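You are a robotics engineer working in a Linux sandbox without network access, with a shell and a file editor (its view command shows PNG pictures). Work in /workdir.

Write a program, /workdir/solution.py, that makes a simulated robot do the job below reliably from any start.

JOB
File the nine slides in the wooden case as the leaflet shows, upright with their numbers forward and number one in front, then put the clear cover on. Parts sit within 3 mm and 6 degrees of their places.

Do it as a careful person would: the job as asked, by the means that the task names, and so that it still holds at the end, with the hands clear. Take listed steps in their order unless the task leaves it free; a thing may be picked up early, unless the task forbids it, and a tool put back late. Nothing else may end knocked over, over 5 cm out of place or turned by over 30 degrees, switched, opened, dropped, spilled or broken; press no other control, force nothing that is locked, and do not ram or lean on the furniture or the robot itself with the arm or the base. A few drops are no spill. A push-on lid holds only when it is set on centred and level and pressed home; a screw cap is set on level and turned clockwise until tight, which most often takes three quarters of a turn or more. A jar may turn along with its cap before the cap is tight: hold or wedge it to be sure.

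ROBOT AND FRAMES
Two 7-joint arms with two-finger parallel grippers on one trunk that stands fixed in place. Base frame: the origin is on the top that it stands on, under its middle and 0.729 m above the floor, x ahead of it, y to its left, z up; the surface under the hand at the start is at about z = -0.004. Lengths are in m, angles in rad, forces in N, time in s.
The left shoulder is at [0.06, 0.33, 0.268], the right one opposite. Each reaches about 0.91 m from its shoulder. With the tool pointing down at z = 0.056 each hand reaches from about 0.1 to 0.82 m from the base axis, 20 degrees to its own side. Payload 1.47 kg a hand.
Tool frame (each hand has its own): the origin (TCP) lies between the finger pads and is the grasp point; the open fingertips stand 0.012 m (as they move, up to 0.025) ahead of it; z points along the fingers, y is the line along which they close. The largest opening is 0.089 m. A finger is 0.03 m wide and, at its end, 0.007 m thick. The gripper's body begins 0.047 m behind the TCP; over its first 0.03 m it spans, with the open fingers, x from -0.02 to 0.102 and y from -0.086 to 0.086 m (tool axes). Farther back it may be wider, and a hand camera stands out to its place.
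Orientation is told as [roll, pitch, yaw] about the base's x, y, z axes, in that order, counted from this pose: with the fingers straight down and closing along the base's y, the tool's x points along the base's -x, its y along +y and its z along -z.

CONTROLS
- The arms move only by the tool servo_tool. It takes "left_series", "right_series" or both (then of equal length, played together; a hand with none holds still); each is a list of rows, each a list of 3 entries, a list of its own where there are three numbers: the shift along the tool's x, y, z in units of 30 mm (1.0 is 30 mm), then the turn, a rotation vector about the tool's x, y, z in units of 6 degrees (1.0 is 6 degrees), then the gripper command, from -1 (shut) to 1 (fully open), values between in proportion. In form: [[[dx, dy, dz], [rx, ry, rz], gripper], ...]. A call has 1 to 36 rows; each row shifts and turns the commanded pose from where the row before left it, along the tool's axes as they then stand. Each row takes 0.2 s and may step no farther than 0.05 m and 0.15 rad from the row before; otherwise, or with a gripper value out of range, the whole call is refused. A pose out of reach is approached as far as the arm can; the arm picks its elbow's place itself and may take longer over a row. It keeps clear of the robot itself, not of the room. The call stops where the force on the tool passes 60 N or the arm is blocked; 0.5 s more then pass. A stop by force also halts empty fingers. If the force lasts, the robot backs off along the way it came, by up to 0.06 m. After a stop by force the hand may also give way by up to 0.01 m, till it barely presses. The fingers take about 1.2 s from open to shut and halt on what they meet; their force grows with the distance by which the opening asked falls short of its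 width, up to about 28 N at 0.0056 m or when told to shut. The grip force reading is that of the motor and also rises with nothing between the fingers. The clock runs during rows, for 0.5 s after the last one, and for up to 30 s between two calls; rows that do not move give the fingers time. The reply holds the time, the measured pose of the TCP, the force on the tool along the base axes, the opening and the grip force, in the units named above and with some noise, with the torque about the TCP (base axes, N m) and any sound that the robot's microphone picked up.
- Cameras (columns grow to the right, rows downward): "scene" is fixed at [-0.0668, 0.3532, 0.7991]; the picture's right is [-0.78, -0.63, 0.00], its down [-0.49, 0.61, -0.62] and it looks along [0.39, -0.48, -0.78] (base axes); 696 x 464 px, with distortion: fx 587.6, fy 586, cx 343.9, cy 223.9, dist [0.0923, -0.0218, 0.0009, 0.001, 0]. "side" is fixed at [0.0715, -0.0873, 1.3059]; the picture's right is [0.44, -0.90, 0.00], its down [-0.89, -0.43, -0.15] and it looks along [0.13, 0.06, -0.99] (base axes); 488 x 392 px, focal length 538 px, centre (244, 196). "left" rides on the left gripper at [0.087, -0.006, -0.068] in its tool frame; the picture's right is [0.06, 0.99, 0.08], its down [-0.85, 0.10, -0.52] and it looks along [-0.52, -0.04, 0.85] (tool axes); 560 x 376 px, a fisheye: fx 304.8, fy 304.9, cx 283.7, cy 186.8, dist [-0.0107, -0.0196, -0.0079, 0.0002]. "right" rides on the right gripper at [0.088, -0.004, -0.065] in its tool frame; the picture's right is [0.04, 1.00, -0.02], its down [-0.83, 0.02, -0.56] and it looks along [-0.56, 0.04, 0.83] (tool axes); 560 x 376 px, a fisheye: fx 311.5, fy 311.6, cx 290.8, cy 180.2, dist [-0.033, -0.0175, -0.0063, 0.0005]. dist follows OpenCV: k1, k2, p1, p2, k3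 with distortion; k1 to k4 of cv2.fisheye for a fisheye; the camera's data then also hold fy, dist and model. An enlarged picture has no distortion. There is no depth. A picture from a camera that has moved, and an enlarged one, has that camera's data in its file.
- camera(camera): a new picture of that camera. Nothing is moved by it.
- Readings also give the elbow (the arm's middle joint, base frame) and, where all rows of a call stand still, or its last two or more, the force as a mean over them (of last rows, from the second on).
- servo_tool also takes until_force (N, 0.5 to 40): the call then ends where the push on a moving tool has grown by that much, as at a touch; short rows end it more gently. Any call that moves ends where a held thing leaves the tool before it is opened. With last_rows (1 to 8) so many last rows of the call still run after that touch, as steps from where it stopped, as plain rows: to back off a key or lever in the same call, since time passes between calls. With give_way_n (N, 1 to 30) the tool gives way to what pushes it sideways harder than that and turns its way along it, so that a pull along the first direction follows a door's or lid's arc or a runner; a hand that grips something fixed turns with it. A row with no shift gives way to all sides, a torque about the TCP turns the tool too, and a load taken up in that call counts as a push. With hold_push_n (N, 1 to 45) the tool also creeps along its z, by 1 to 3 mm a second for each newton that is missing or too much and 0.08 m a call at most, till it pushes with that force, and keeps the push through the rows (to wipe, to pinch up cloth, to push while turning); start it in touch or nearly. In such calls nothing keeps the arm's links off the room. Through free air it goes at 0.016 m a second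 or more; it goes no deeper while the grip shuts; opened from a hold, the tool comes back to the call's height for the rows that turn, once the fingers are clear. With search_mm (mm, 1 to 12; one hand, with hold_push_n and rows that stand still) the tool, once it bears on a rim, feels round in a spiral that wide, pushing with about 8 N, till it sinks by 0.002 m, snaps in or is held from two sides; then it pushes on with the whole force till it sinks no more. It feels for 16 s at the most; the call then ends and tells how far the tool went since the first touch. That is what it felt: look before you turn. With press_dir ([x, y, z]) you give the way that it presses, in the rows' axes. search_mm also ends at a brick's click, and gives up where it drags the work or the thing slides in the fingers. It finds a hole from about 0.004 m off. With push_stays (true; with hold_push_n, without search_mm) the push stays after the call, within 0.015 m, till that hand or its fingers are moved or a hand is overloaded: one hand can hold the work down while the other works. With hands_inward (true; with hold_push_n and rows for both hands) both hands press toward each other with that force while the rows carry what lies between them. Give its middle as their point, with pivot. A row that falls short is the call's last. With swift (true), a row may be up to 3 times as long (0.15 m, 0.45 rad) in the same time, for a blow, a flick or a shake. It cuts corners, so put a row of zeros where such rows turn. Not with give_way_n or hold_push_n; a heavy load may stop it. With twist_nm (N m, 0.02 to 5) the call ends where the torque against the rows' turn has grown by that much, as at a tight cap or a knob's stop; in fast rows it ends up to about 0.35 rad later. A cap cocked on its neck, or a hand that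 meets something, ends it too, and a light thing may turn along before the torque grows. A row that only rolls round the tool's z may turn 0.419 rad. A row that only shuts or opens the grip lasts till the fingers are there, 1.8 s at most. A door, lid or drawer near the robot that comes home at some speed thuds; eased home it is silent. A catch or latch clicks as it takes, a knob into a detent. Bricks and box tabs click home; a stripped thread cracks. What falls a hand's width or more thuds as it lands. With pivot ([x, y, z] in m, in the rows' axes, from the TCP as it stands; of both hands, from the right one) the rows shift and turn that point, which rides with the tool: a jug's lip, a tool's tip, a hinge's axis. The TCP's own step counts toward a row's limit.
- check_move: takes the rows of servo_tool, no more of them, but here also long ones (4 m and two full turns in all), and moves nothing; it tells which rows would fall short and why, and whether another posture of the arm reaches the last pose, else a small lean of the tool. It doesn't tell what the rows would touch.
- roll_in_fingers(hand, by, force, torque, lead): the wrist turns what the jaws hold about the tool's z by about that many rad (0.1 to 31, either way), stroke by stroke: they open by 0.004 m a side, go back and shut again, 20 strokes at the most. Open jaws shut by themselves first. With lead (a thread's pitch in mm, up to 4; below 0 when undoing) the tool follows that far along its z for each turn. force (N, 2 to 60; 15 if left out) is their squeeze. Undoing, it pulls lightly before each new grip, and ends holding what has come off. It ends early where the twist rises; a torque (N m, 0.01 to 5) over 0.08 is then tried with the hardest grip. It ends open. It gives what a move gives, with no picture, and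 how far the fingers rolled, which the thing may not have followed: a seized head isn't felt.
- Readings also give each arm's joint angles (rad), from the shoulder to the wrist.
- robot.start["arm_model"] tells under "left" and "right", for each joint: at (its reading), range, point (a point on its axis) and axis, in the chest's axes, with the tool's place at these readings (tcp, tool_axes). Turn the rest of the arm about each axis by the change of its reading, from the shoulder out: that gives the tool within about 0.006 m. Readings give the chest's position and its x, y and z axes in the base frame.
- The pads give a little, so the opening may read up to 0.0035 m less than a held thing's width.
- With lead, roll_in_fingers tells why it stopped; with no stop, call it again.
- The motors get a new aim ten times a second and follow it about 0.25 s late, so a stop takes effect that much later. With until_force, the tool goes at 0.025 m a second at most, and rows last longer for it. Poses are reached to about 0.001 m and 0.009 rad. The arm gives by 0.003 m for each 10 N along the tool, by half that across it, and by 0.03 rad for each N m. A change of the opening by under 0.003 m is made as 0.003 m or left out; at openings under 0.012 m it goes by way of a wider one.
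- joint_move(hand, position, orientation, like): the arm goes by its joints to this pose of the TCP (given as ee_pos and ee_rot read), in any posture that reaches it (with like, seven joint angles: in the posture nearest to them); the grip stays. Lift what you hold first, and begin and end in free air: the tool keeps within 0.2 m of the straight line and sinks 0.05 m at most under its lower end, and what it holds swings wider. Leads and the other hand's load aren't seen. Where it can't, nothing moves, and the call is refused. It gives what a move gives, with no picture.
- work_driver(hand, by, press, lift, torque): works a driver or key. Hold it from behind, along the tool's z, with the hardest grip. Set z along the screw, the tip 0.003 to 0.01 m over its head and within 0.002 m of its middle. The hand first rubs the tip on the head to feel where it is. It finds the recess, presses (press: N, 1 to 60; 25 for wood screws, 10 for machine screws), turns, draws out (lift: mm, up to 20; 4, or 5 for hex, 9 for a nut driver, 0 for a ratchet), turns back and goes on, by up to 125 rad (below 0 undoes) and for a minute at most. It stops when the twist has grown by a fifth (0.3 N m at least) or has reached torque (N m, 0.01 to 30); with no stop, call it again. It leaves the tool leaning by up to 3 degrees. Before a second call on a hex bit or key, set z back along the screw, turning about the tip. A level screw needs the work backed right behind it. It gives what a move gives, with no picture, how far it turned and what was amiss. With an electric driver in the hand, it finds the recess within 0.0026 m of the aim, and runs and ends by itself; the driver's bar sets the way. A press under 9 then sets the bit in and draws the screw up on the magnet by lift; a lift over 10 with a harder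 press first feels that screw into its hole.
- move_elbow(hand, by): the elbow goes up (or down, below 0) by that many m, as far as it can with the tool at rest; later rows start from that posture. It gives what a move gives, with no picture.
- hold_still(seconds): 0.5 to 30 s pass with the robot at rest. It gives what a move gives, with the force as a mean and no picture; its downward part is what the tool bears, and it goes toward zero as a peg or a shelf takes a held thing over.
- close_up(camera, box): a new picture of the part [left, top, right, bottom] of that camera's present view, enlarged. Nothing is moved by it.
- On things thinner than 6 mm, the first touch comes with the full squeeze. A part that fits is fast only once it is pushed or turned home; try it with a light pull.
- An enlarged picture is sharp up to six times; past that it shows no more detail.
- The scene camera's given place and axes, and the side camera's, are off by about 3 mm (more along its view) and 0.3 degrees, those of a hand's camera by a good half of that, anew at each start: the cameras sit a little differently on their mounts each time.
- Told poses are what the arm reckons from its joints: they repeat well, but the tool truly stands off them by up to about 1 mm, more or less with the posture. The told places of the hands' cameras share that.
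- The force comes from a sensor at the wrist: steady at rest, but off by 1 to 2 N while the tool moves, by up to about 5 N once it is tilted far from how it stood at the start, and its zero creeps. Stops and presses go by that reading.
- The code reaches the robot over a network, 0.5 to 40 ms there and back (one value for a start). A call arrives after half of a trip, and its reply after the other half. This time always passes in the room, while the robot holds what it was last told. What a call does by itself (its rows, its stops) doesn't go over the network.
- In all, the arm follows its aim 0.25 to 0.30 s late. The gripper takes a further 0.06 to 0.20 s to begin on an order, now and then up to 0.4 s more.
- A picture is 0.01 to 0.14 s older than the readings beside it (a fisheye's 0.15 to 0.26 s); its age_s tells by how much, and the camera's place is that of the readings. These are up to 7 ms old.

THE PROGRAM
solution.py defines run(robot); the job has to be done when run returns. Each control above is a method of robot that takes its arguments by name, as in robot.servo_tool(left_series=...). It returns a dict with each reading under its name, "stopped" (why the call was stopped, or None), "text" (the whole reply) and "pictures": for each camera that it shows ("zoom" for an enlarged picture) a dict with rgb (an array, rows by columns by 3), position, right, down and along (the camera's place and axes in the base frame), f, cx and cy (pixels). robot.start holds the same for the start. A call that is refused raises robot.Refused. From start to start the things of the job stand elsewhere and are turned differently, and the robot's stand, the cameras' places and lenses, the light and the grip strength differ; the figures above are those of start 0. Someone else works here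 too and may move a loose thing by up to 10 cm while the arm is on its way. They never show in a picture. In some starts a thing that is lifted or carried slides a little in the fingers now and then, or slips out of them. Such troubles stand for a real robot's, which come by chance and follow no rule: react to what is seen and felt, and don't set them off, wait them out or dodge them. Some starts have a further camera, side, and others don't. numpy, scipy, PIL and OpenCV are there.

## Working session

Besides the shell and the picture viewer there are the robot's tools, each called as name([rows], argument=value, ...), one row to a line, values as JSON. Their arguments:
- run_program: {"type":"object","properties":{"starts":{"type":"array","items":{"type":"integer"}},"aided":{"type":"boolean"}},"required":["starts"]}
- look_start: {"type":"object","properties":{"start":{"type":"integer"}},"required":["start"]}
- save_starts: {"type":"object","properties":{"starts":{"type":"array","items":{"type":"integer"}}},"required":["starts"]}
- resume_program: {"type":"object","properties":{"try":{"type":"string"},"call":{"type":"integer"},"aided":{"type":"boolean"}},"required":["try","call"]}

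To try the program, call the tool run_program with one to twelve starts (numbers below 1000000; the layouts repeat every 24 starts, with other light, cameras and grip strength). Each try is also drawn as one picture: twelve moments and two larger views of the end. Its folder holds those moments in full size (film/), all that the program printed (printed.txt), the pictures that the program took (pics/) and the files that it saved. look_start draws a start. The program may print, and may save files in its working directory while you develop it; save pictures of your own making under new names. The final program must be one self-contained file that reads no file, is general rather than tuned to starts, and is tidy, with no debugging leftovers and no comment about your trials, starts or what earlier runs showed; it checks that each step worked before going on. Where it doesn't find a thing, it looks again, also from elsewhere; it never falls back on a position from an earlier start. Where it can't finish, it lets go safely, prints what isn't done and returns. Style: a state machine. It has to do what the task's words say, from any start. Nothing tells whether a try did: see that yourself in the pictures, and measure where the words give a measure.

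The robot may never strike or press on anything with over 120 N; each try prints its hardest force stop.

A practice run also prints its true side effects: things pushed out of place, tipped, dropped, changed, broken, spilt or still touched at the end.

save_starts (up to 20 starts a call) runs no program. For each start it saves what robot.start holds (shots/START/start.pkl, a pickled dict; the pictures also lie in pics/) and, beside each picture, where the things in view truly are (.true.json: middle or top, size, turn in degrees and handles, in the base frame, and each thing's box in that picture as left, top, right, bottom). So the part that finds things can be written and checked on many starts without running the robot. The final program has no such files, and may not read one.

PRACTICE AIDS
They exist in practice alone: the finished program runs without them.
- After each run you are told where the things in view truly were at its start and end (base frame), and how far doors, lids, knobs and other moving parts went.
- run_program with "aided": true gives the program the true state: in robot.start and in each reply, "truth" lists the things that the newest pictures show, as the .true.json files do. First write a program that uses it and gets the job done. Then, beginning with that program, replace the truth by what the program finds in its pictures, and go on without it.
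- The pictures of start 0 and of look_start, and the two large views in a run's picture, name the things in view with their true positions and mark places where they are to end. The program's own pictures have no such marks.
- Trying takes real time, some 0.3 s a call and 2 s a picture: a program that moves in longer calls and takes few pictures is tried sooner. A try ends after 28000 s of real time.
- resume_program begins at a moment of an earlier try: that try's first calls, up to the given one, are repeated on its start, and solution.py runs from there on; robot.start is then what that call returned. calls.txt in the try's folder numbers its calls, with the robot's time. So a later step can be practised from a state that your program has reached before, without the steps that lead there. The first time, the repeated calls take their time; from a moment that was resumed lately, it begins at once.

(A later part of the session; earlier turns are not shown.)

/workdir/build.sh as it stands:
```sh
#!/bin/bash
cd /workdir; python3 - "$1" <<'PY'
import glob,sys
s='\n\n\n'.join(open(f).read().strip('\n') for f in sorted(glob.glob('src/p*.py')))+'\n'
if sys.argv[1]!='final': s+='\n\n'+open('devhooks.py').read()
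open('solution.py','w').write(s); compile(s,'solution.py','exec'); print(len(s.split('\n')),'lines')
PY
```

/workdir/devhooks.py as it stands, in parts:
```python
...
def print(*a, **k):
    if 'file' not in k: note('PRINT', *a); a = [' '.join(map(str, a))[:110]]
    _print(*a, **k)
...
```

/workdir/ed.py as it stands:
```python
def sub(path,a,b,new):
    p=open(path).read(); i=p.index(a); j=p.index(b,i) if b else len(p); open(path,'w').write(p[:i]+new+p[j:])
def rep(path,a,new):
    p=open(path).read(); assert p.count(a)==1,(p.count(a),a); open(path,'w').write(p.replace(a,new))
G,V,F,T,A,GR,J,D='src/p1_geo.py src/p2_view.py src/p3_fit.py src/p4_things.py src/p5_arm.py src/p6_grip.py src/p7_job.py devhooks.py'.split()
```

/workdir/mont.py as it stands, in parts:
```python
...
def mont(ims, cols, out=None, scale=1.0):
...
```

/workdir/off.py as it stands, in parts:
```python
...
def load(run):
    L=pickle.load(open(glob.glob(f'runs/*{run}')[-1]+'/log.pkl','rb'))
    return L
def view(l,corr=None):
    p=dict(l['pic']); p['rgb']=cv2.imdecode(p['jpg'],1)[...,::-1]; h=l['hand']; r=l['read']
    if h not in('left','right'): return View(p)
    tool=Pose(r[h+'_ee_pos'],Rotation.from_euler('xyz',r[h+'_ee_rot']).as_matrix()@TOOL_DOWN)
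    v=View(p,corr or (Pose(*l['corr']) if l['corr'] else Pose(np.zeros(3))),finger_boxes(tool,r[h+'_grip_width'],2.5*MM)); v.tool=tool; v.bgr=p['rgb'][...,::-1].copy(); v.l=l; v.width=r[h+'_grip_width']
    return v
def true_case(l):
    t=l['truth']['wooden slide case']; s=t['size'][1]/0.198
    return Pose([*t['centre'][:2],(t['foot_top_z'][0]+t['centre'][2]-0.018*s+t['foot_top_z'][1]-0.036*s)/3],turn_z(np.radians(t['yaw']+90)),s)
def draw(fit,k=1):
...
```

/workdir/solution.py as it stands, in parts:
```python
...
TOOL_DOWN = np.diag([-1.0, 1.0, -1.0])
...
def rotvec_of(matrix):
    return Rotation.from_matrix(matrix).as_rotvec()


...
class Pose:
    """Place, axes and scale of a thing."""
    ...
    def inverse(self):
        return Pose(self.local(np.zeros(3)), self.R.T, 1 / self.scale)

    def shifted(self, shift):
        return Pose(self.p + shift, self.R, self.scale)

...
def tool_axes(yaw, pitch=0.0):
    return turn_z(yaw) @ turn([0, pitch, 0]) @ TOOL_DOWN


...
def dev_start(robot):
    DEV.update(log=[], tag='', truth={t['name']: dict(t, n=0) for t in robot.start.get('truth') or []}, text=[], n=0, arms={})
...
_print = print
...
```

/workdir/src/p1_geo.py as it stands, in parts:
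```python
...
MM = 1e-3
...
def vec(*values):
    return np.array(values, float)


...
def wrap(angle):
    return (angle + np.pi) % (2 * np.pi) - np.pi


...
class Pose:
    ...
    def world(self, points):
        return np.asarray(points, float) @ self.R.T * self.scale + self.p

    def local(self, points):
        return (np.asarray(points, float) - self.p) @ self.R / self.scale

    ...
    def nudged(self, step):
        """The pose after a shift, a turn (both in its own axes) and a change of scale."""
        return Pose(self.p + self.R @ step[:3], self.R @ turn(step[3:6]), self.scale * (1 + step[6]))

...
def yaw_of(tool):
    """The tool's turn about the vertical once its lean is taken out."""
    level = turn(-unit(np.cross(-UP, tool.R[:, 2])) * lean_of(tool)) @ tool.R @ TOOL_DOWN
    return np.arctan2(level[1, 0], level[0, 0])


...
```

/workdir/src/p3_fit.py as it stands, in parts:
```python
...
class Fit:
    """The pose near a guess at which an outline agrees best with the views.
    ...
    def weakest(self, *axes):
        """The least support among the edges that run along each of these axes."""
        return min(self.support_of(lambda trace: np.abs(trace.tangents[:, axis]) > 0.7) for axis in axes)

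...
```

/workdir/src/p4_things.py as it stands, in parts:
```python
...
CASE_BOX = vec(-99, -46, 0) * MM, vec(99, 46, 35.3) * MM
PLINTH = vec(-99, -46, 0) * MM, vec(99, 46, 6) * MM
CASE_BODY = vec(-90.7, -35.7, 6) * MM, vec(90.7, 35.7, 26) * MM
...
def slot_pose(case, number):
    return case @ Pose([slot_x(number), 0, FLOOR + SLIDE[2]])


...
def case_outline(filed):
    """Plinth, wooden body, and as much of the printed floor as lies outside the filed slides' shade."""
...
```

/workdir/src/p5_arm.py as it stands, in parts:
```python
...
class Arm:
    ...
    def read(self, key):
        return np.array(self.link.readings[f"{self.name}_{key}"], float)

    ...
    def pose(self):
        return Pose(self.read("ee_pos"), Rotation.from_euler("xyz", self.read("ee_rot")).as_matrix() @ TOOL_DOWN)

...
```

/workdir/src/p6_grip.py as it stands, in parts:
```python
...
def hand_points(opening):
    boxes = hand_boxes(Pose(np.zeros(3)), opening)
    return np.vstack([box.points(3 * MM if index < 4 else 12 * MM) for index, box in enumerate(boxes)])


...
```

```bash
cd /workdir && sed -n 1,260p src/p7_job.py
```

```text
# ---------------------------------------------------------------- the job

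HOVER = 0.095     # height of an empty hand's TCP over the board
CARRY = 0.14      # the same with a thing in the fingers
GLANCE = 0.7      # turn of the hand that shows the camera a slide's face


class Thing:
    """What is known of a loose slide or of the cover."""

    def __init__(self, pose, outline, box):
        self.pose, self.outline, self.box = pose, outline, box
        self.number, self.examined = None, False


class Job:
    """Each state is a method that does one step, checks it and returns the next state."""

    def __init__(self, robot):
        self.link = Link(robot)
        self.arms = [Arm(self.link, "left"), Arm(self.link, "right")]
        self.case = self.cover = self.thing = self.grip = None
        self.levels, self.slides, self.filed, self.covered = {}, [], [], False
        self.places, self.failed_grips = [], []

    def run(self):
        state, troubles = self.find_case, 0
        for _ in range(250):
            try:
                state = state()
            except Trouble as trouble:
                print(f"{state.__name__}: {trouble}")
                state, troubles = self.recover, troubles + 1
            if state is None or troubles > 30:
                break
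        self.finish()

    # moving and measuring

    @property
    def level(self):
        return self.middle[2]

    @property
    def middle(self):
        return self.case.p if self.case else vec(0.3, -0.02, 0)

    @property
    def other(self):
        return self.arms[self.arm is self.arms[0]]

    @property
    def missing(self):
        return [number for number in NUMBERS if number not in self.filed]

    @property
    def holding(self):
        return self.grip is not None and max(0.8 * MM, self.grip.width - 5 * MM) < self.arm.width < self.grip.width + 4 * MM

    def use(self, arm):
        self.arm = arm
        self.other.park()
        if arm in self.levels:
            self.case = self.case.at_height(self.levels[arm])

    def arm_for(self, point):
        return self.arms[int(point[1] < self.middle[1])]

    def go(self, goal):
        self.arm.travel(goal, self.level + (CARRY if self.grip else HOVER), self.middle)

    def rise(self, height):
        self.arm.move_to(np.maximum(self.arm.pose.p, [-np.inf, -np.inf, self.level + height]), stride=0.016)

    def fit_case_here(self, spread):
        view = self.arm.look(self.case.world(corners(*CASE_BOX)))
        fit = Fit(self.case, case_outline(self.filed), [view], spread)
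        note('case', fit.support, fit.weakest(0, 1), self.case.local(fit.pose.p) * 1e3, dev_case(fit.pose))
        return fit if fit.weakest(0, 1) > 0.42 else None

    def measure_case(self):
        fit = self.fit_case_here([0.004, 0.004, 0, 0, 0, 0.03, 0])
        if fit:
            self.case = fit.pose
        return fit is not None

    def obstacles(self):
        boxes = case_solids(self.case) + [Box(slot_pose(self.case, n), -LEANING, LEANING) for n in self.filed]
        boxes += [slide_box(slide.pose) for slide in self.slides if slide is not self.thing]
        if self.cover not in (None, self.thing):
            boxes += [Box(self.cover.pose.shifted(-UP * 2.5 * MM), *box) for box in (COVER_BOX, KNOB)]
        ground = min(self.level, self.thing.pose.world(corners(*self.thing.box))[:, 2].min()) - 3 * MM
        return boxes + [Box(Pose(UP * ground), [-2, -2, -2], [2, 2, 0])]

    def standoff(self, tool):
        """The pose on the way to a grip at which the open hand can turn above everything."""
        pose = tool @ Pose([0, 0, -0.04])
        lowest = min(pose.turned(UP * twist).world(hand_points(Arm.FULL_OPENING))[:, 2].min() for twist in (-GLANCE, 0, GLANCE))
        return pose @ Pose([0, 0, min(0, lowest - self.level - 0.075) / max(0.5, np.cos(lean_of(tool)))])

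    def release_height(self, grip, number):
        """How far above its seat a slide is let go so that the fingers keep off its neighbours."""
        tool, obstacles = grip.on(slot_pose(self.case, number)), self.obstacles()
        for height in np.arange(2, 16, 1.0) * MM:
            if clearance(tool.shifted(UP * height), grip.opening, obstacles) > 1.2 * MM:
                return height
        return None

    def can_file(self, arm, grip):
        number = self.thing.number or self.missing[-1]
        tool = grip.on(slot_pose(self.case, number))
        return lean_of(tool) < 0.6 and self.release_height(grip, number) is not None and arm.reaches(tool)

    def cover_seat(self, arm, grip):
        """The cover on the case, the way round that needs the least turning and that the arm reaches."""
        seats = [self.case @ Pose(UP * SHOULDER, turn_z(way)) for way in (0, np.pi)]
        seats.sort(key=lambda seat: -seat.R[:, 0] @ self.cover.pose.R[:, 0])
        return next((seat for seat in seats if arm.reaches(grip.on(seat))), None)

    def plan_grip(self, grips, penalty):
        """The arm and the grip that suit the thing best as it stands now."""
        pose, obstacles, ways = self.thing.pose, self.obstacles(), []
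        for arm, grip in itertools.product(self.arms, grips):
            tool = grip.on(pose)
            outward = tool.R[1, 0] * np.sign(pose.p[1] - self.middle[1])
            failed = sum(np.linalg.norm(tool.p - other.p) < 0.006 and abs(tool.R[:, 1] @ other.R[:, 1]) > 0.9
                         for other in self.failed_grips)
            if lean_of(tool) < 0.9:
                ways.append((grip.cost + 1.5 * lean_of(tool) + 0.05 * outward + 0.5 * failed
                             + 0.15 * (arm is not self.arm_for(pose.p)), arm, grip, tool))
        best, least = None, np.inf
        for cost, arm, grip, tool in sorted(ways, key=lambda way: way[0]):
            if cost >= least:
                break
            room = clearance(tool, grip.opening, obstacles)
            cost += 0.1 * max(0, 3 - room / MM) + 2 * (room < 0)
            if room > -3 * MM and cost < least and arm.reaches(tool, self.standoff(tool)):
                cost += penalty(arm, grip)
                if cost < least:
                    best, least = (arm, grip), cost
                    note('plan', arm.name, cost, 'room', room * 1e3, 'w', grip.width, grip.tool.p * 1e3, 'lean', lean_of(tool), 'yaw', yaw_of(tool))
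        if best is None:
            raise Trouble("no grip reaches it")
        self.use(best[0])
        return best[1]

    def glances(self, standoff):
        """Views of the thing with the hand turned to one side and then to the other."""
        arm = self.arm
        arm.opening = arm.FULL_OPENING
        twist = arm.solve(standoff)[6]
        poses = [standoff.turned(UP * angle) for angle in (-GLANCE, GLANCE) if abs(twist - arm.side * angle) < 2.9]
        poses = sorted(filter(arm.reaches, poses), key=lambda pose: -pose.R[:, 0] @ arm.pose.R[:, 0])
        poses += [pose for side in (-1, 1) if arm.reaches(pose := standoff @ Pose([0, side * 0.05, 0]))
                  and not any(side * other.R[:, 0] @ standoff.R[:, 1] > 0 for other in poses)]
        for index, pose in enumerate(poses):
            (arm.glide if index else self.go)(pose)
            yield self.look_at_thing()

    def look_at_thing(self):
        return self.arm.look(self.thing.pose.world(corners(*self.thing.box, 7 * MM)))

    def fit_thing(self, views, slack=3 * MM):
        """Measures the thing anew. Returns whether every view shows it."""
        thing = self.thing
        blocks = case_blocks(self.case, self.filed) + hand_boxes(self.other.pose, self.other.width)
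        blocks += [slide_box(slide.pose) for slide in self.slides if slide.examined and slide is not thing]
        fit = Fit(thing.pose, thing.outline, views, [slack] * 3 + [slack * 15] * 3 + [0], blocks)
        note('fit', fit.supports, fit.weakest(1, 0 if thing is self.cover else 2), 'seen', fit.seen, (dev_cover if thing is self.cover else dev_slide)(fit.pose))
        if min(fit.supports) < 0.38 or fit.weakest(1, 0 if thing is self.cover else 2) < 0.35:
            return False
        thing.pose = fit.pose
        return True

    def study(self, grip):
        """Measures the thing from all sides, last from where the fingers will close in on it."""
        standoff = self.standoff(grip.on(self.thing.pose))
        views = list(self.glances(standoff))
        (self.arm.glide if views else self.go)(standoff)
        return self.fit_thing(views + [self.look_at_thing()])

    def close_on(self, grip):
        """Feels its way to the grip and shuts the fingers."""
        arm, tool = self.arm, grip.on(self.thing.pose)
        by_edges = self.thing is not self.cover and abs(grip.tool.R[0, 2]) > 0.9
        beyond = 4 * MM if by_edges else 0
        arm.opening = grip.opening
        arm.glide(tool @ Pose([0, 0, min(-0.035, tool.local(arm.pose.p)[2])]))
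        arm.set_opening(grip.opening)
        arm.move_to(tool.world([0, 0, -0.022]))
        short = arm.feel_to(tool.world([0, 0, beyond])) - beyond
        note('at grip', tool.local(arm.pose.p) * 1e3, rotvec_of(tool.R.T @ arm.pose.R) * 1e3, short * 1e3)
        if short < 2 * MM:
            arm.set_opening(0)
            tips = self.thing.pose.rigid().inverse() @ tool @ Pose(tool.local(arm.pose.p) * [1, 0, 1] + UP * fingertip(grip.width))
            self.grip = Grip(tips, grip.width, grip.cost, grip.opening - grip.width)
            note('shut', arm.width)
        if not self.holding:
            self.failed_grips.append(tool)
            self.let_go(grip.opening)
            raise Trouble("the fingers did not get hold of it")

    def let_go(self, opening):
        self.grip = None
        self.arm.set_opening(opening)
        self.arm.back_off(0.035)

    def forget(self, place):
        """The thing is not where it was thought to be; it will be looked for near the place first."""
        self.slides = [slide for slide in self.slides if slide is not self.thing]
        self.cover = None if self.thing is self.cover else self.cover
        if self.thing.examined:
            self.places = [vec(*place[:2], self.level)] + self.all_places()

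    def all_places(self):
        return [self.middle + [x, y, 0] for x, y in ((0, 0.16), (0, -0.16), (0, 0), (0, 0.3), (-0.05, -0.28),
                                                     (-0.1, 0.12), (-0.1, -0.12), (0.08, 0.1), (0.08, -0.1))]

    def survey(self, centre, fallen_too):
        """Looks at the place from three sides and notes the slides and the cover that show there."""
        arm, views = self.arm, []
        arm.opening = arm.FULL_OPENING
        x, y, z = centre
        inner = max(y, self.middle[1] - 0.18)
        for eye, yaw in ((vec(x + 0.01, inner, z + 0.38), 0.5),
                         (vec(min(x, self.middle[0]) + 0.16, inner - arm.side * 0.08, z + 0.36), 1),
                         (vec(max(x - 0.16, 0.1), np.clip(y - arm.side * 0.04, -0.09, 0.09), z + 0.36), 0)):
            goal = arm.viewpoint(eye, centre + 0.03 * UP, arm.side * yaw * np.pi)
            if arm.reaches(goal):
                self.go(goal)
                views.append(arm.look(centre + corners([-0.13, -0.12, 0.03], [0.13, 0.12, 0.03])))
        if len(views) < 2:
            return
        area = views, centre, 0.15, self.level, self.case.scale
        fits = [fit for fit in find_standing_slides(*area) if Box(self.case, *CASE_BOX).distance(fit.pose.p) > 0]
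        if fallen_too:
            fits += find_fallen_slides(*area, case_blocks(self.case, self.filed))
        known = [slide.pose for slide in self.slides] + [slot_pose(self.case, number) for number in self.filed]
        for fit in distinct(fits, 8 * MM):
            if fit.support > 0.42: note('slide', fit.support, fit.weakest(1, 2), 'seen', fit.seen, dev_slide(fit.pose))
            if fit.support > 0.48 and all(np.linalg.norm(fit.pose.p - pose.p) > 6 * MM for pose in known):
                self.slides.append(Thing(fit.pose, slide_outline, (-SLIDE, SLIDE)))
        fit = find_cover(*area)
        note('cover', fit.support, dev_cover(fit.pose))
        if fit.support > 0.55:
            self.cover = Thing(fit.pose, knob_outline, KNOB)

    # states

    def find_case(self):
        x, y, z = self.middle
        self.use(self.arm)
        if not self.grip:
            self.arm.opening = Arm.FULL_OPENING
        for shift in (0, -0.12, 0.12):
            target = vec(x, np.clip(y + shift, -0.18, 0.18), z)
            goals = [self.arm.viewpoint(target + [-0.04, 0, 0.45], target, self.arm.side * yaw) for yaw in (0, 1)]
            self.go(next(filter(self.arm.reaches, goals), goals[0]))
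            for guess in case_candidates(self.arm.look(), target):
```

```bash
cd /workdir && sed -n 260,490p src/p7_job.py; cat off.py hist.py t2.py mont.py
```

```text
            for guess in case_candidates(self.arm.look(), target):
                fit = fit_case(guess, [self.arm.look(guess.world(corners(*CASE_BOX, 0.012)))], self.filed)
                note('found', fit.support, fit.weakest(0, 1), dev_case(fit.pose))
                if fit.weakest(0, 1) > 0.5:
                    self.case = Pose(fit.pose.p, fit.pose.R, (self.case if self.levels else fit.pose).scale)
                    return self.choose
        raise Trouble("the case is not to be seen")

    def calibrate(self):
        """Looks at the case from all round, which gives its size and the camera's true seat on the hand."""
        arm = next(arm for arm in self.arms if arm not in self.levels)
        self.use(arm)
        axes, fits = Pose(self.case.p, turn_z(wrap(2 * self.case.yaw) / 2)), []
        for x, y, z, yaw in ((-0.03, 0, 0.42, 0), (-0.1, 0, 0.19, 0), (0, 0.085, 0.19, 1.5), (0.04, 0, 0.21, 1),
                             (0, -0.085, 0.19, 0.5)):
            goal = arm.viewpoint(axes.world([x, y * arm.side, z]), axes.p, axes.yaw + arm.side * yaw * np.pi)
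            if arm.reaches(goal):
                self.go(goal)
                fits.append(self.fit_case_here([0.007, 0.007, 0.007, 0, 0, 0.02, 0]))
                if fits[-1] is None:
                    return self.find_case
        self.case, correction, wobble = calibrate_camera(self.case, fits, not self.levels)
        note('cal', len(fits), wobble * 1e3, correction.p * 1e3, dev_case(self.case))
        if wobble > 1 * MM:
            return self.find_case
        arm.correction, self.levels[arm] = correction, self.level
        self.survey(self.middle + [0, arm.side * 0.16, 0], fallen_too=False)
        self.places = self.all_places()
        return self.choose

    def choose(self):
        """Decides what comes next. The slides go in from the back to the front, as on the leaflet."""
        if len(self.levels) < len(self.arms):
            return self.calibrate
        if self.grip:
            return self.put_cover if self.thing is self.cover else self.insert_slide
        if not self.missing:
            self.thing = self.cover
            return self.take_cover if self.cover else self.search
        self.slides.sort(key=lambda slide: np.linalg.norm(slide.pose.p - self.arm.pose.p))
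        wanted = [slide for slide in self.slides if slide.number == self.missing[-1]]
        unread = [slide for slide in self.slides if not slide.examined]
        face_down = [slide for slide in self.slides if slide.number is None]
        for slides, state in ((wanted, self.take_slide), (unread, self.read_slide), (face_down, self.take_slide)):
            if slides:
                self.thing = slides[0]
                return state
        return self.search

    def search(self):
        if not self.places:
            return None
        place = self.places.pop(0)
        self.use(self.arm_for(place))
        self.survey(place, fallen_too=bool(self.missing))
        return self.choose

    def read_number(self, view):
        slide, number = self.thing, read_label(self.thing.pose, view)
        if number:
            slide.number = number
            slide.pose = slide.pose.turned(UP * np.pi * (slide.pose.local(view.eye)[0] > 0))
        return number

    def read_slide(self):
        grip = self.plan_grip(slide_grips(self.case.scale), lambda arm, grip: 0)
        views = []
        for view in self.glances(self.standoff(grip.on(self.thing.pose))):
            views.append(view)
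            if not self.fit_thing(views, 2 * MM):
                self.forget(self.thing.pose.p)
                break
            if self.read_number(view):
                break
        self.thing.examined = True
        return self.choose

    def take_slide(self):
        grip = self.plan_grip(slide_grips(self.case.scale), lambda arm, grip: 0 if self.can_file(arm, grip) else 0.8)
        if not self.study(grip):
            self.forget(self.thing.pose.p)
            return self.choose
        self.close_on(grip)
        self.arm.back_off(0.025)
        self.rise(CARRY)
        return self.insert_slide

    def plan_meeting(self):
        giver, taker = self.arm, self.other
        in_the_way = hand_boxes(self.grip.tool, self.grip.opening)
        grips = [grip for grip in slide_grips(self.case.scale) if lean_of(grip.tool) < 0.6]
        for grip in sorted(grips, key=lambda grip: grip.cost + lean_of(grip.tool)):
            if clearance(grip.tool, grip.opening, in_the_way) > 2.5 * MM and self.can_file(taker, grip):
                for pose in meeting_poses(giver, self.grip, grip, self.middle):
                    if giver.reaches(self.grip.on(pose)) and taker.reaches(grip.on(pose), grip.on(pose) @ Pose([0, 0, -0.05])):
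                        note('meeting', pose.p, grip.width, grip.tool.p * 1e3, giver.solve(self.grip.on(pose)), taker.solve(grip.on(pose)))
                        return grip, pose
        raise Trouble("the other hand cannot take the slide")

    def hand_over(self):
        """The other hand measures the slide and takes it from above its top edge."""
        grip, pose = self.plan_meeting()
        giver, taker, given = self.arm, self.other, self.grip
        self.go(given.on(pose))
        self.thing.pose = given.thing(giver.pose, self.case.scale)
        standoff = grip.on(self.thing.pose) @ Pose([0, 0, -0.05])
        away = -np.sign(self.thing.pose.local(giver.pose.p)[0] + 1e-4) * self.thing.pose.R[:, 0]
        taker.opening = max(0.04, grip.opening)
        self.arm, self.grip = taker, None
        try:
            high = standoff.shifted(vec(0, taker.side * 0.05, 0.15))
            taker.swing(high, taker.solve(standoff))
            taker.glide(standoff.shifted(0.04 * away))
            views = [self.look_at_thing()]
            taker.glide(standoff)
            if not self.fit_thing(views + [self.look_at_thing()], 7 * MM):
                raise Trouble("the slide is not to be seen in the other hand")
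            before = self.thing.pose
            if self.thing.number is None:
                self.read_number(views[0])
            self.close_on(Grip(self.thing.pose.rigid().inverse() @ grip.on(before) @ Pose(UP * fingertip(grip.width)), grip.width, 0))
        except Trouble:
            self.arm, self.grip = giver, given
            raise
        giver.set_opening(given.opening)
        giver.back_off(0.05)
        self.thing.number = self.thing.number or self.missing[-1]
        return self.insert_slide

    def insert_slide(self):
        arm, number = self.arm, self.thing.number
        self.use(arm)
        if number is None or not self.can_file(arm, self.grip):
            return self.hand_over
        self.go(self.grip.on(slot_pose(self.case, number)).at_height(self.level + CARRY))
        if not self.measure_case():
            return self.find_case
        dev_held(self, 'hover')
        seat, depth = self.grip.on(slot_pose(self.case, number)), (RIM - FLOOR) * self.case.scale
        height = self.release_height(self.grip, number) or 15 * MM
        arm.glide(seat.shifted(UP * (depth + 0.03)), stride=0.015)
        arm.move_to(seat.p + UP * (depth + 0.018))
        height += arm.feel_to(seat.p + UP * height)
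        note('in', seat.local(arm.pose.p) * 1e3, arm.force, height * 1e3)
        if self.holding and height > depth - 5 * MM:
            self.rise(CARRY)
            return self.hand_over
        self.let_go(self.grip.opening)
        return self.check_slide

    def check_slide(self):
        """The slide has to stand on the floor of its own slot and show its number to the front."""
        arm, slide = self.arm, self.thing
        slide.pose = place = slot_pose(self.case, slide.number)
        self.rise(HOVER)
        arm.opening = 0.03
        poses = [Pose(place.world([x, 0, 0]), tool_axes(yaw)).at_height(self.level + HOVER + 0.01)
                 for x, yaw in ((-0.04 - 0.06 * (arm.pose.R[:, 0] @ place.R[:, 0]), yaw_of(arm.pose)), (-0.04, arm.side * np.pi / 2))]
        self.go(next(filter(arm.reaches, poses), poses[0]))
        view = self.look_at_thing()
        fit = Fit(place, slide_outline, [view], [0.0005, 0.001, 0.003, 0.03, 0.04, 0.02, 0], case_blocks(self.case, self.filed))
        note('check', fit.support, fit.weakest(1, 2), place.local(fit.pose.p) * 1e3, dev_slide(fit.pose))
        seated = fit.weakest(1, 2) > 0.35 and np.linalg.norm(fit.pose.p - place.p) < 2.5 * MM
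        self.forget(place.p)
        if seated and read_label(fit.pose, view) == slide.number:
            self.filed.append(slide.number)
            self.places = self.all_places()
        return self.choose

    def take_cover(self):
        self.cover.examined = True
        grip = self.plan_grip(knob_grips(self.case.scale), lambda arm, grip: 0 if self.cover_seat(arm, grip) else np.inf)
        if not self.study(grip):
            self.forget(self.cover.pose.p)
            return self.choose
        self.close_on(grip)
        self.rise(CARRY + 0.01)
        return self.put_cover

    def put_cover(self):
        arm = self.arm
        self.go(self.grip.on(self.cover_seat(arm, self.grip)).at_height(self.level + CARRY + 0.01))
        dev_held(self, 'hover')
        if not self.measure_case():
            return self.find_case
        seat = self.grip.on(self.cover_seat(arm, self.grip))
        arm.glide(seat.shifted(UP * 0.05))
        arm.move_to(seat.p + UP * 0.04)
        arm.feel_to(seat.p - UP * 0.005, force=6, stride=0.003)
        note('on', seat.local(arm.pose.p) * 1e3, arm.force)
        self.cover.pose = self.cover_seat(arm, self.grip)
        self.let_go(self.grip.opening)
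        return self.check_cover

    def check_cover(self):
        seat = self.cover.pose
        if not self.study(self.plan_grip(knob_grips(self.case.scale), lambda arm, grip: arm is not self.arm)):
            self.forget(seat.p)
            return self.choose
        self.measure_case()
        off = (self.case @ Pose(UP * SHOULDER)).local(self.cover.pose.world(UP * KNOB[1][2])) - UP * KNOB[1][2]
        note('cover off', off * 1e3, rotvec_of(seat.R.T @ self.cover.pose.R))
        self.covered = np.linalg.norm(off) < 2 * MM and np.linalg.norm(rotvec_of(seat.R.T @ self.cover.pose.R)) < 0.07
        return None if self.covered else self.choose

    def recover(self):
        """Sorts out what the hand still holds, and gets it clear of the work."""
        self.link.rest()
        if self.grip and not self.holding:
            self.forget(self.arm.pose.p)
            self.grip = None
        self.other.park()
        self.rise(CARRY)
        return self.choose if self.case else self.find_case

    def finish(self):
        for arm in self.arms:
            arm.park()
        if self.missing:
            print("Not done: these slides are not filed:", *self.missing)
        if not self.covered:
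            print("Not done: the cover is not on the case.")


def run(robot):
    Job(robot).run()
import pickle,glob,sys,time
from mont import mont
for f in sorted(glob.glob('src/p*.py')): exec(compile(open(f).read(),f,'exec'))
np.set_printoptions(suppress=True,linewidth=200,precision=2)
def load(run):
    L=pickle.load(open(glob.glob(f'runs/*{run}')[-1]+'/log.pkl','rb'))
    return L
def view(l,corr=None):
    p=dict(l['pic']); p['rgb']=cv2.imdecode(p['jpg'],1)[...,::-1]; h=l['hand']; r=l['read']
    if h not in('left','right'): return View(p)
    tool=Pose(r[h+'_ee_pos'],Rotation.from_euler('xyz',r[h+'_ee_rot']).as_matrix()@TOOL_DOWN)
    v=View(p,corr or (Pose(*l['corr']) if l['corr'] else Pose(np.zeros(3))),finger_boxes(tool,r[h+'_grip_width'],2.5*MM)); v.tool=tool; v.bgr=p['rgb'][...,::-1].copy(); v.l=l; v.width=r[h+'_grip_width']
    return v
def true_case(l):
    t=l['truth']['wooden slide case']; s=t['size'][1]/0.198
    return Pose([*t['centre'][:2],(t['foot_top_z'][0]+t['centre'][2]-0.018*s+t['foot_top_z'][1]-0.036*s)/3],turn_z(np.radians(t['yaw']+90)),s)
def draw(fit,k=1):
    out=[]
    for t in fit.traces:
        im=cv2.resize(t.view.bgr,None,fx=k,fy=k,interpolation=cv2.INTER_CUBIC)
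        u=(t.view.project(fit.pose.world(t.points))+0.5)*k-0.5
        for p,w in zip(u,t.weight): cv2.circle(im,(int(p[0]*16),int(p[1]*16)),20,(0,int(255*w),int(255*(1-w))),-1,cv2.LINE_AA,4)
        out.append(im)
    return out
exec(open('off.py').read())
L=load(sys.argv[1]); last={}
for l in L:
    for n,t in l['truth'].items():
        if not any(k in n for k in sys.argv[2:]): continue
        key=(tuple(t['centre']),t['yaw'],t['tilt'])
        if n not in last or np.abs(np.array(last[n][0])-key[0]).max()>0.0015 or abs(last[n][1]-key[1])>1.5 or abs(last[n][2]-key[2])>1.5:
            print(l['n'],l['tag'],l['hand'],n.split()[0],*key,'tcp',l['read'].get(l['hand']+'_ee_pos')); last[n]=key
exec(open('off.py').read())
note=lambda *a:None
N='red yellow blue white green orange black pink teal'.split()
def filed_of(l):
    C=true_case(l); return [k+1 for k,n in enumerate(N) if np.linalg.norm(l['truth'][n+' lecture slide']['centre']-slot_pose(C,k+1).p)<0.004]
res=[]
for run in ['013_start1','013_start2','009_start3','009_start6','007_start70','007_start36']:
    L=load(run)
    for l in L[2:]:
        if l['hand']=='scene': continue
        C=true_case(l); fd=filed_of(l)
        if l['pic'].get('model')=='fisheye':
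            v=view(l); t=time.time(); cs=case_candidates(v,C.p+[0.03,-0.04,0],(0.13,0.2),0.96)
            print(run,l['n'],l['tag'],len(fd),(v.eye-C.p).round(2),[int(np.linalg.norm(c.p-C.p)*1e3) for c in cs],round(np.degrees(wrap(2*(cs[0].yaw-C.yaw))/2)),'%.1fs'%(time.time()-t))
        elif l['tag'] in('calibrate','cal') :
            v=view(l); f=Fit(C,lambda e:(lambda r:r[r[:,2]>0.00601])(case_outline([])(e)),[v],[.005,.005,.005,0,0,.02,0]); 
            tr=Trace(v,f.pose,lambda e:(lambda r:r[(r[:,2]<0.00601)&(r[:,9]==DARK)])(case_outline([])(e)),np.linspace(-.003,.003,41))
            o,w=tr.peaks(np.zeros(len(tr.points)),0.002); res.append(np.c_[np.abs(tr.tangents[:,0])>.5,tr.points[:,2]>.003,o*1e3,w])
r=np.vstack(res)
for a in(0,1):
    for b in(0,1): m=(r[:,0]==a)&(r[:,1]==b); print('long' if a else 'end','top' if b else 'foot',m.sum(),m.any() and np.percentile(r[m,2],[20,50,80]),r[m,3].mean())
import sys, cv2, numpy as np
def mont(ims, cols, out=None, scale=1.0):
    ims=[cv2.imread(i) if isinstance(i,str) else i for i in ims]
    ims=[cv2.cvtColor(i,cv2.COLOR_GRAY2BGR) if i.ndim==2 else i for i in ims]
    h=max(i.shape[0] for i in ims); w=max(i.shape[1] for i in ims)
    rows=(len(ims)+cols-1)//cols
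    M=np.zeros((rows*h,cols*w,3),np.uint8)
    for k,i in enumerate(ims):
        M[k//cols*h:k//cols*h+i.shape[0],k%cols*w:k%cols*w+i.shape[1]]=i
    if scale!=1: M=cv2.resize(M,None,fx=scale,fy=scale,interpolation=cv2.INTER_AREA if scale<1 else cv2.INTER_CUBIC)
    if out: cv2.imwrite(out,M)
    return M
if __name__=='__main__':
    mont(sys.argv[4:],int(sys.argv[2]),sys.argv[1],float(sys.argv[3]))
```

View /workdir/start0/pics/000_scene.png

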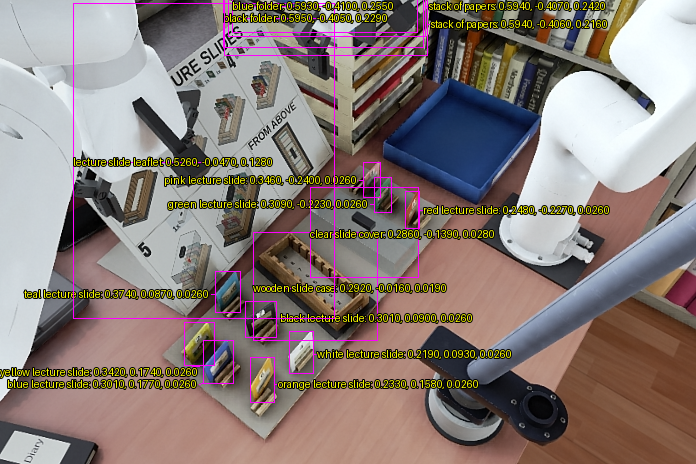

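```bash
cd /workdir && python3 - <<'E'
from ed import *
rep(T,"PLINTH = vec(-99, -46, 0) * MM, vec(99, 46, 6) * MM","PLINTH = vec(-97.9, -45.4, 0) * MM, vec(97.9, 45.4, 6) * MM")
E
cat > t3.py <<'E'
exec(open('off.py').read())
note=lambda *a:None
N='red yellow blue white green orange black pink teal'.split()
def filed_of(l):
    C=true_case(l); return [k+1 for k,n in enumerate(N) if np.linalg.norm(l['truth'][n+' lecture slide']['centre']-slot_pose(C,k+1).p)<0.004]
ims=[]
for run in sys.argv[1:]:
    L=load(run)
    for l in L[2:]:
        if l['tag'] in('insert_slide','put_cover','calibrate') and l['pic'].get('model')!='fisheye':
            C=true_case(l); fd=filed_of(l); v=view(l)
            g=C.nudged(vec(0.002,-0.002,0,0,0,0.01,0))
            f=Fit(g,case_outline(fd),[v],[.004,.004,0,0,0,.03,0])
            w=Fit(C.nudged(vec(0.018,0.0,0,0,0,0.0,0)),case_outline(fd),[v],[.004,.004,0,0,0,.03,0])
            w2=Fit(C.nudged(vec(0.0,0.012,0,0,0,0.0,0)),case_outline(fd),[v],[.004,.004,0,0,0,.03,0])
            print(l['n'],l['tag'][:6],l['hand'][0],len(fd),'%.2f %.2f'%(f.support,f.weakest(0,1)),C.local(f.pose.p)[:2]*1e3,'%.2f'%np.degrees(wrap(f.pose.yaw-C.yaw)),'| wrong %.2f %.2f  %.2f %.2f'%(w.support,w.weakest(0,1),w2.support,w2.weakest(0,1)))
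            if l['tag']=='put_cover' or len(fd)==8: ims+=draw(f)
mont(ims[:4],2,'v/a.png')
E
python3 t3.py 013_start1; grep -n "short\|REFUSED" runs/013_start2/notes.txt | head -5
```

```text
11 calibr l 0 0.79 0.61 [ 1.72 -0.47] -0.29 | wrong 0.55 0.24  0.19 0.18
14 calibr l 0 0.64 0.65 [ 1.98 -0.72] -0.31 | wrong 0.44 0.30  0.12 0.11
19 calibr l 0 0.73 0.55 [-0.14 -2.02] -0.39 | wrong 0.48 0.25  0.11 0.11
22 calibr l 0 0.57 0.40 [-1.45 -0.1 ] -0.37 | wrong 0.46 0.25  0.15 0.14
27 calibr l 0 0.66 0.46 [0.38 1.53] -0.32 | wrong 0.47 0.25  0.09 0.08
45 calibr r 0 0.84 0.70 [0.26 2.3 ] -0.32 | wrong 0.56 0.26  0.15 0.10
48 calibr r 0 0.78 0.73 [1.05 2.44] -0.31 | wrong 0.52 0.30  0.09 0.04
53 calibr r 0 0.81 0.67 [-2.76  1.6 ] -0.33 | wrong 0.53 0.32  0.07 0.06
56 calibr r 0 0.75 0.59 [-1.64 -2.41] -0.34 | wrong 0.62 0.36  0.12 0.05
61 calibr r 0 0.81 0.69 [ 2.24 -1.59] -0.33 | wrong 0.53 0.34  0.11 0.10
107 insert r 0 0.77 0.66 [-0.28  0.23] -0.26 | wrong 0.56 0.45  0.13 0.06
137 insert r 1 0.73 0.59 [-0.6  -0.38] -0.27 | wrong 0.55 0.38  0.14 0.08
241 insert r 2 0.83 0.82 [-0.04 -0.07] -0.29 | wrong 0.64 0.49  0.12 0.01
274 insert l 3 0.86 0.81 [ 0.57 -0.17] -0.28 | wrong 0.55 0.36  0.11 0.07
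304 insert l 4 0.80 0.61 [ 0.4 -0.2] -0.30 | wrong 0.58 0.33  0.10 0.06
336 insert l 5 0.83 0.72 [-0.09 -0.36] -0.28 | wrong 0.51 0.22  0.11 0.06
368 insert r 6 0.74 0.54 [-0.07 -0.08] -0.32 | wrong 0.51 0.22  0.14 0.08
398 insert l 7 0.74 0.53 [ 0.19 -0.51] -0.26 | wrong 0.52 0.20  0.16 0.10
426 insert l 8 0.72 0.42 [-0.16 -0.4 ] -0.25 | wrong 0.52 0.21  0.18 0.11
452 insert l 8 0.70 0.40 [-0.02 -0.52] -0.26 | wrong 0.54 0.25  0.18 0.13
481 put_co r 9 0.59 0.34 [-0.93 -0.1 ] -0.26 | wrong 0.50 0.20  0.17 0.13
521 put_co r 9 0.59 0.33 [-0.75 -0.13] -0.29 | wrong 0.51 0.23  0.17 0.13
543 put_co r 9 0.56 0.31 [-0.58 -0.45] -0.26 | wrong 0.49 0.25  0.16 0.13
70:[127]    text: left hand out of reach, approached as far as the arm can: row 2 (row 2: the arm would meet the robot's body; short by 0.005 m and 0.07 rad)
78:[133]    text: left hand out of reach, approached as far as the arm can: row 5 (row 5: the arm is stretched; short by 0.011 m and 0.0 rad)
84:[148]    text: left hand out of reach, approached as far as the arm can: row 2 (row 2: the arm would meet the robot's body; short by 0.006 m and 0.07 rad)
85:[151]    text: left hand out of reach, approached as far as the arm can: row 2 (row 2: the arm would meet the robot's body; short by 0.003 m and 0.105 rad)
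87:[154]    text: left hand out of reach, approached as far as the arm can: row 1 (row 1: the arm would meet the robot's body; short by 0.004 m and 0.122 rad)
```

View /workdir/v/a.png

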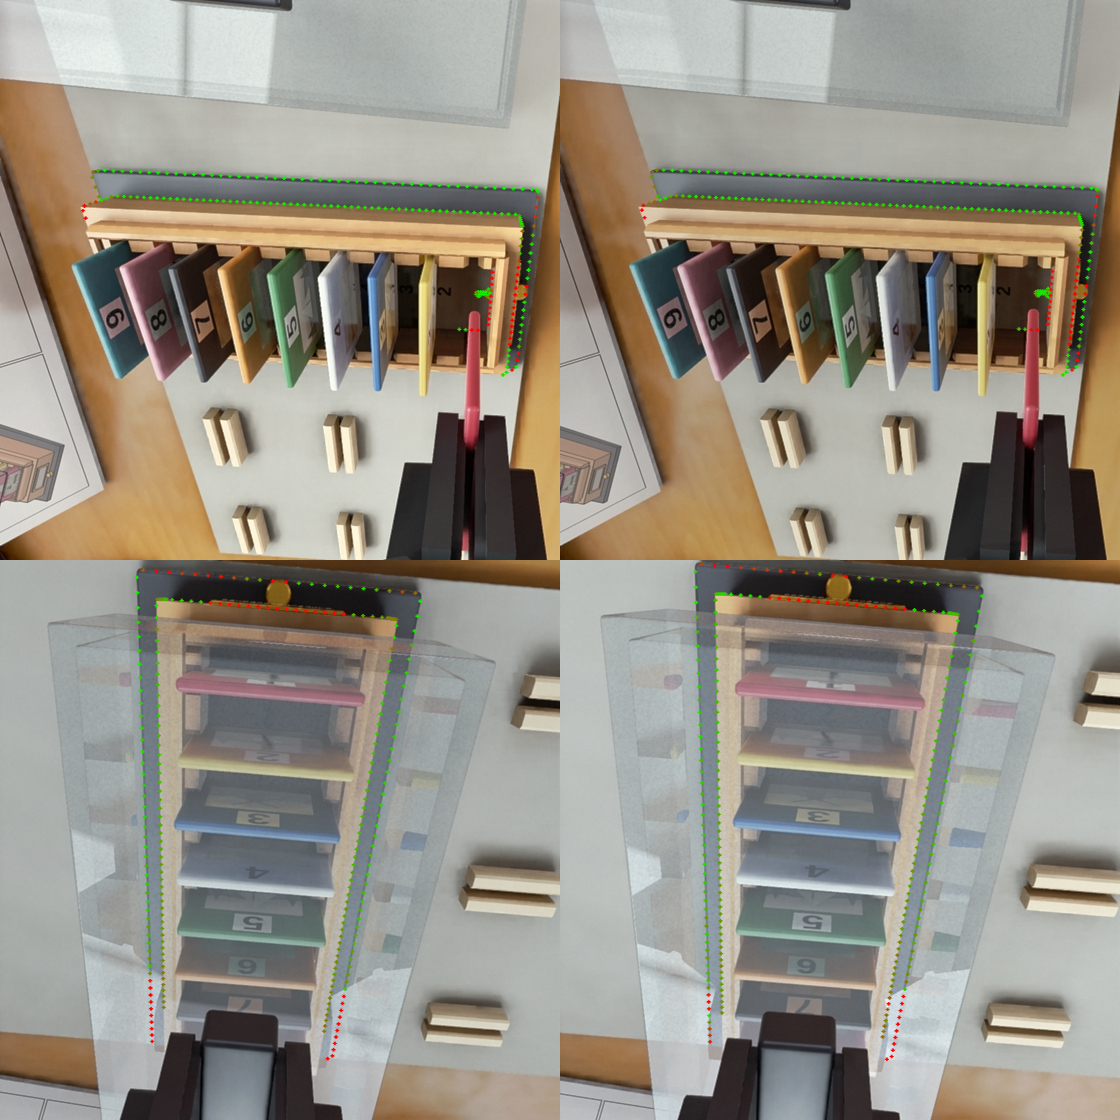

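```bash
cd /workdir && cat > t4.py <<'E'
exec(open('off.py').read())
L=load('013_start2')
for l in L:
    if 120<l['n']<160:
        v=view(l); P=v.tool.world(hand_points(v.width)); d=np.linalg.norm(P[:,:2]-[0.06,-0.33],axis=1); i=d.argmin()
        P2=v.tool.world(hand_points(0.0888)); d2=np.linalg.norm(P2[:,:2]-[0.06,-0.33],axis=1)
        print(l['n'],v.tool.p.round(3),'yaw %.2f'%yaw_of(v.tool),v.width,'d %.3f %.3f'%(d.min(),d2.min()),hand_points(v.width)[i]*1e3,'post in tool',v.tool.local([0.06,-0.33,0.1])*1e3, l['read']['left_joint angles'])
E
python3 t4.py; sed -n 60,95p runs/013_start2/notes.txt | cut -c1-200
```

```text
121 [0.23 0.1  0.1 ] yaw 2.16 0.0887 d 0.378 0.378 [105.  35. -45.] post in tool [262.5  378.75   0.44] [0.431, -0.473, 0.564, 2.845, 0.372, 0.731, -0.321]
126 [ 0.2  -0.31  0.1 ] yaw -2.27 0.0887 d 0.081 0.081 [-40. -55. -55.] post in tool [-109.37  -96.62   -4.24] [1.285, 0.778, 0.094, 1.299, -0.072, 1.075, 2.258]
129 [ 0.19 -0.31  0.1 ] yaw -2.06 0.0887 d 0.063 0.063 [-40. -55. -55.] post in tool [ -79.82 -103.58   -4.49] [1.332, 0.759, 0.056, 1.332, -0.044, 1.052, 2.473]
132 [ 0.25 -0.31  0.1 ] yaw -2.39 0.0887 d 0.129 0.129 [ -40.  -55. -200.] post in tool [-152.69 -118.87   -4.84] [1.216, 0.841, 0.101, 1.192, -0.086, 1.112, 2.077]
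137 [ 0.34 -0.32  0.1 ] yaw -2.19 0.0887 d 0.199 0.199 [-16.   -89.35 -33.86] post in tool [-167.15 -218.64   -3.06] [0.054, -0.283, -0.021, 1.78, -0.007, 1.644, -1.538]
140 [ 0.34 -0.32  0.1 ] yaw -0.78 0.0887 d 0.186 0.186 [ 105.  -35. -120.] post in tool [ 187.17 -202.     -4.95] [0.054, -0.283, -0.023, 1.78, -0.007, 1.644, -1.538]
147 [ 0.2  -0.31  0.1 ] yaw -2.26 0.0887 d 0.079 0.079 [ -40.  -55. -200.] post in tool [-108.06  -98.15   -5.03] [1.025, 0.829, 0.492, 1.3, -0.408, 1.108, 2.449]
150 [ 0.19 -0.31  0.1 ] yaw -2.06 0.0887 d 0.062 0.062 [ -40.  -55. -200.] post in tool [ -80.36 -104.16   -4.62] [1.065, 0.81, 0.457, 1.319, -0.375, 1.096, 2.648]
153 [ 0.19 -0.31  0.1 ] yaw -1.91 0.0887 d 0.057 0.057 [-16.   -89.35 -70.  ] post in tool [ -64.89 -118.82   -4.  ] [1.08, 0.808, 0.426, 1.311, -0.347, 1.098, 2.777]
[115] plan left -0.044 room 33.799 w 0.003 [ 0.    0.   31.05] lean 0.003 yaw 1.419
[118] fit [0.8] 0.732 seen 1.0 orange(0.7 -0.4 1.0 | -179.7)
[118] label 6 [0.96 0.8 ]
[118] == read_slide  t=155 left
[118] plan left -0.034 room 33.967 w 0.003 [ 0.    0.   31.05] lean 0.01 yaw 1.456
[121] fit [0.76] 0.614 seen 1.0 blue(-0.1 -0.4 -0.5 | -179.7)
[121] label 3 [0.93 0.79]
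[121] == read_slide  t=158 left
[121] plan left 0.104 room 25.67 w 0.003 [ 0.    0.   31.05] lean 0.002 yaw -1.571
[126] fit [0.81] 0.782 seen 1.0 green(0.4 -0.8 -0.0 | 0.5)
[127]    text: left hand out of reach, approached as far as the arm can: row 2 (row 2: the arm would meet the robot's body; short by 0.005 m and 0.07 rad)
[129] fit [0.81, 0.77] 0.749 seen 1.0 green(0.3 -0.9 -0.2 | 0.6)
[129] == read_slide  t=169 left
[129] plan left 0.106 room 25.798 w 0.003 [ 0.    0.   31.05] lean 0.004 yaw -1.69
[132] fit [0.75] 0.624 seen 1.0 black(-0.4 -0.7 -0.6 | -179.5)
[132] label 7 [0.96 0.64]
[132] == read_slide  t=172 left
[132] plan right -0.048 room 33.685 w 0.003 [ 0.    0.   31.05] lean 0.001 yaw -1.484
[133]    text: left hand out of reach, approached as far as the arm can: row 5 (row 5: the arm is stretched; short by 0.011 m and 0.0 rad)
[137] fit [0.92] 0.91 seen 1.0 pink(0.5 0.5 0.8 | -0.0)
[140] fit [0.88, 0.82] 0.821 seen 1.0 pink(0.4 0.3 0.5 | -0.1)
[140] label 8 [0.96 0.82]
[140] == take_slide  t=187 right
[140] plan left 0.109 room 24.874 w 0.003 [ 0.    0.   31.05] lean 0.006 yaw -1.561
[148]    text: left hand out of reach, approached as far as the arm can: row 2 (row 2: the arm would meet the robot's body; short by 0.006 m and 0.07 rad)
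[151]    text: left hand out of reach, approached as far as the arm can: row 2 (row 2: the arm would meet the robot's body; short by 0.003 m and 0.105 rad)
[153] fit [0.79, 0.78, 0.76] 0.747 seen 1.0 green(0.7 -0.4 0.7 | 0.5)
[154]    text: left hand out of reach, approached as far as the arm can: row 1 (row 1: the arm would meet the robot's body; short by 0.004 m and 0.122 rad)
[157]    stopped: servo_tool stopped in row 4 (left hand): the force on the tool changed by as much as was asked; the commanded pose now lies on the row's line, as far along as the tool got
[158]    stopped: servo_tool stopped in row 4 (left hand): the force on the tool changed by as much as was asked; the commanded pose now lies on the row's line, as far along as the tool got
[158] at grip [ -0.31  -0.11 -18.13] [ -0.34   6.3  350.58] 18.132
[160] PRINT take_slide: the fingers did not get hold of it
[160] == recover  t=215 left
[162] == take_slide  t=217 left
[162] plan left 0.286 room 23.057 w 0.003 [  0.   -12.    31.05] lean 0.004 yaw -1.562
[166]    text: left hand out of reach, approached as far as the arm can: row 2 (row 2: the arm would meet the robot's body; short by 0.009 m and 0.122 rad)
```

```bash
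cd /workdir && ./build.sh && cat >> solution.py <<'E'

def run(robot):
    dev_start(robot)
    if 'arm_model' not in robot.start: print('no model')
    r=robot.start
    def pose(r): return Pose(r['left_ee_pos'],Rotation.from_euler('xyz',r['left_ee_rot']).as_matrix()@TOOL_DOWN)
    def row(a,b,g):
        s=a.inverse()@b; return [(s.p/0.03).tolist(),(rotvec_of(s.R)/np.radians(6)).tolist(),g]
    for g in (1,-0.1,-0.7):
        r=robot.servo_tool(left_series=[row(pose(r),Pose([0.23,-0.31,0.1],pose(r).R),g),[[0,0,0],[0,0,0],g]])
        for yaw in (-2.3,-1.9,-1.57,-1.2):
          out=[]
          for z in (0.1,0.055):
            a=pose(r); b=Pose([0.23,-0.31,z],tool_axes(yaw)); c=b.shifted(vec(-0.1,0,0))
            t=robot.check_move(left_series=[row(a,b,g),row(b,c,g)])['text']
            import re
            out.append(re.findall(r'row \d: ([^;]*); short by ([\d.]+)',t) or t[:200])
          _print(g,yaw,out)
E
```

```text
1551 lines
```

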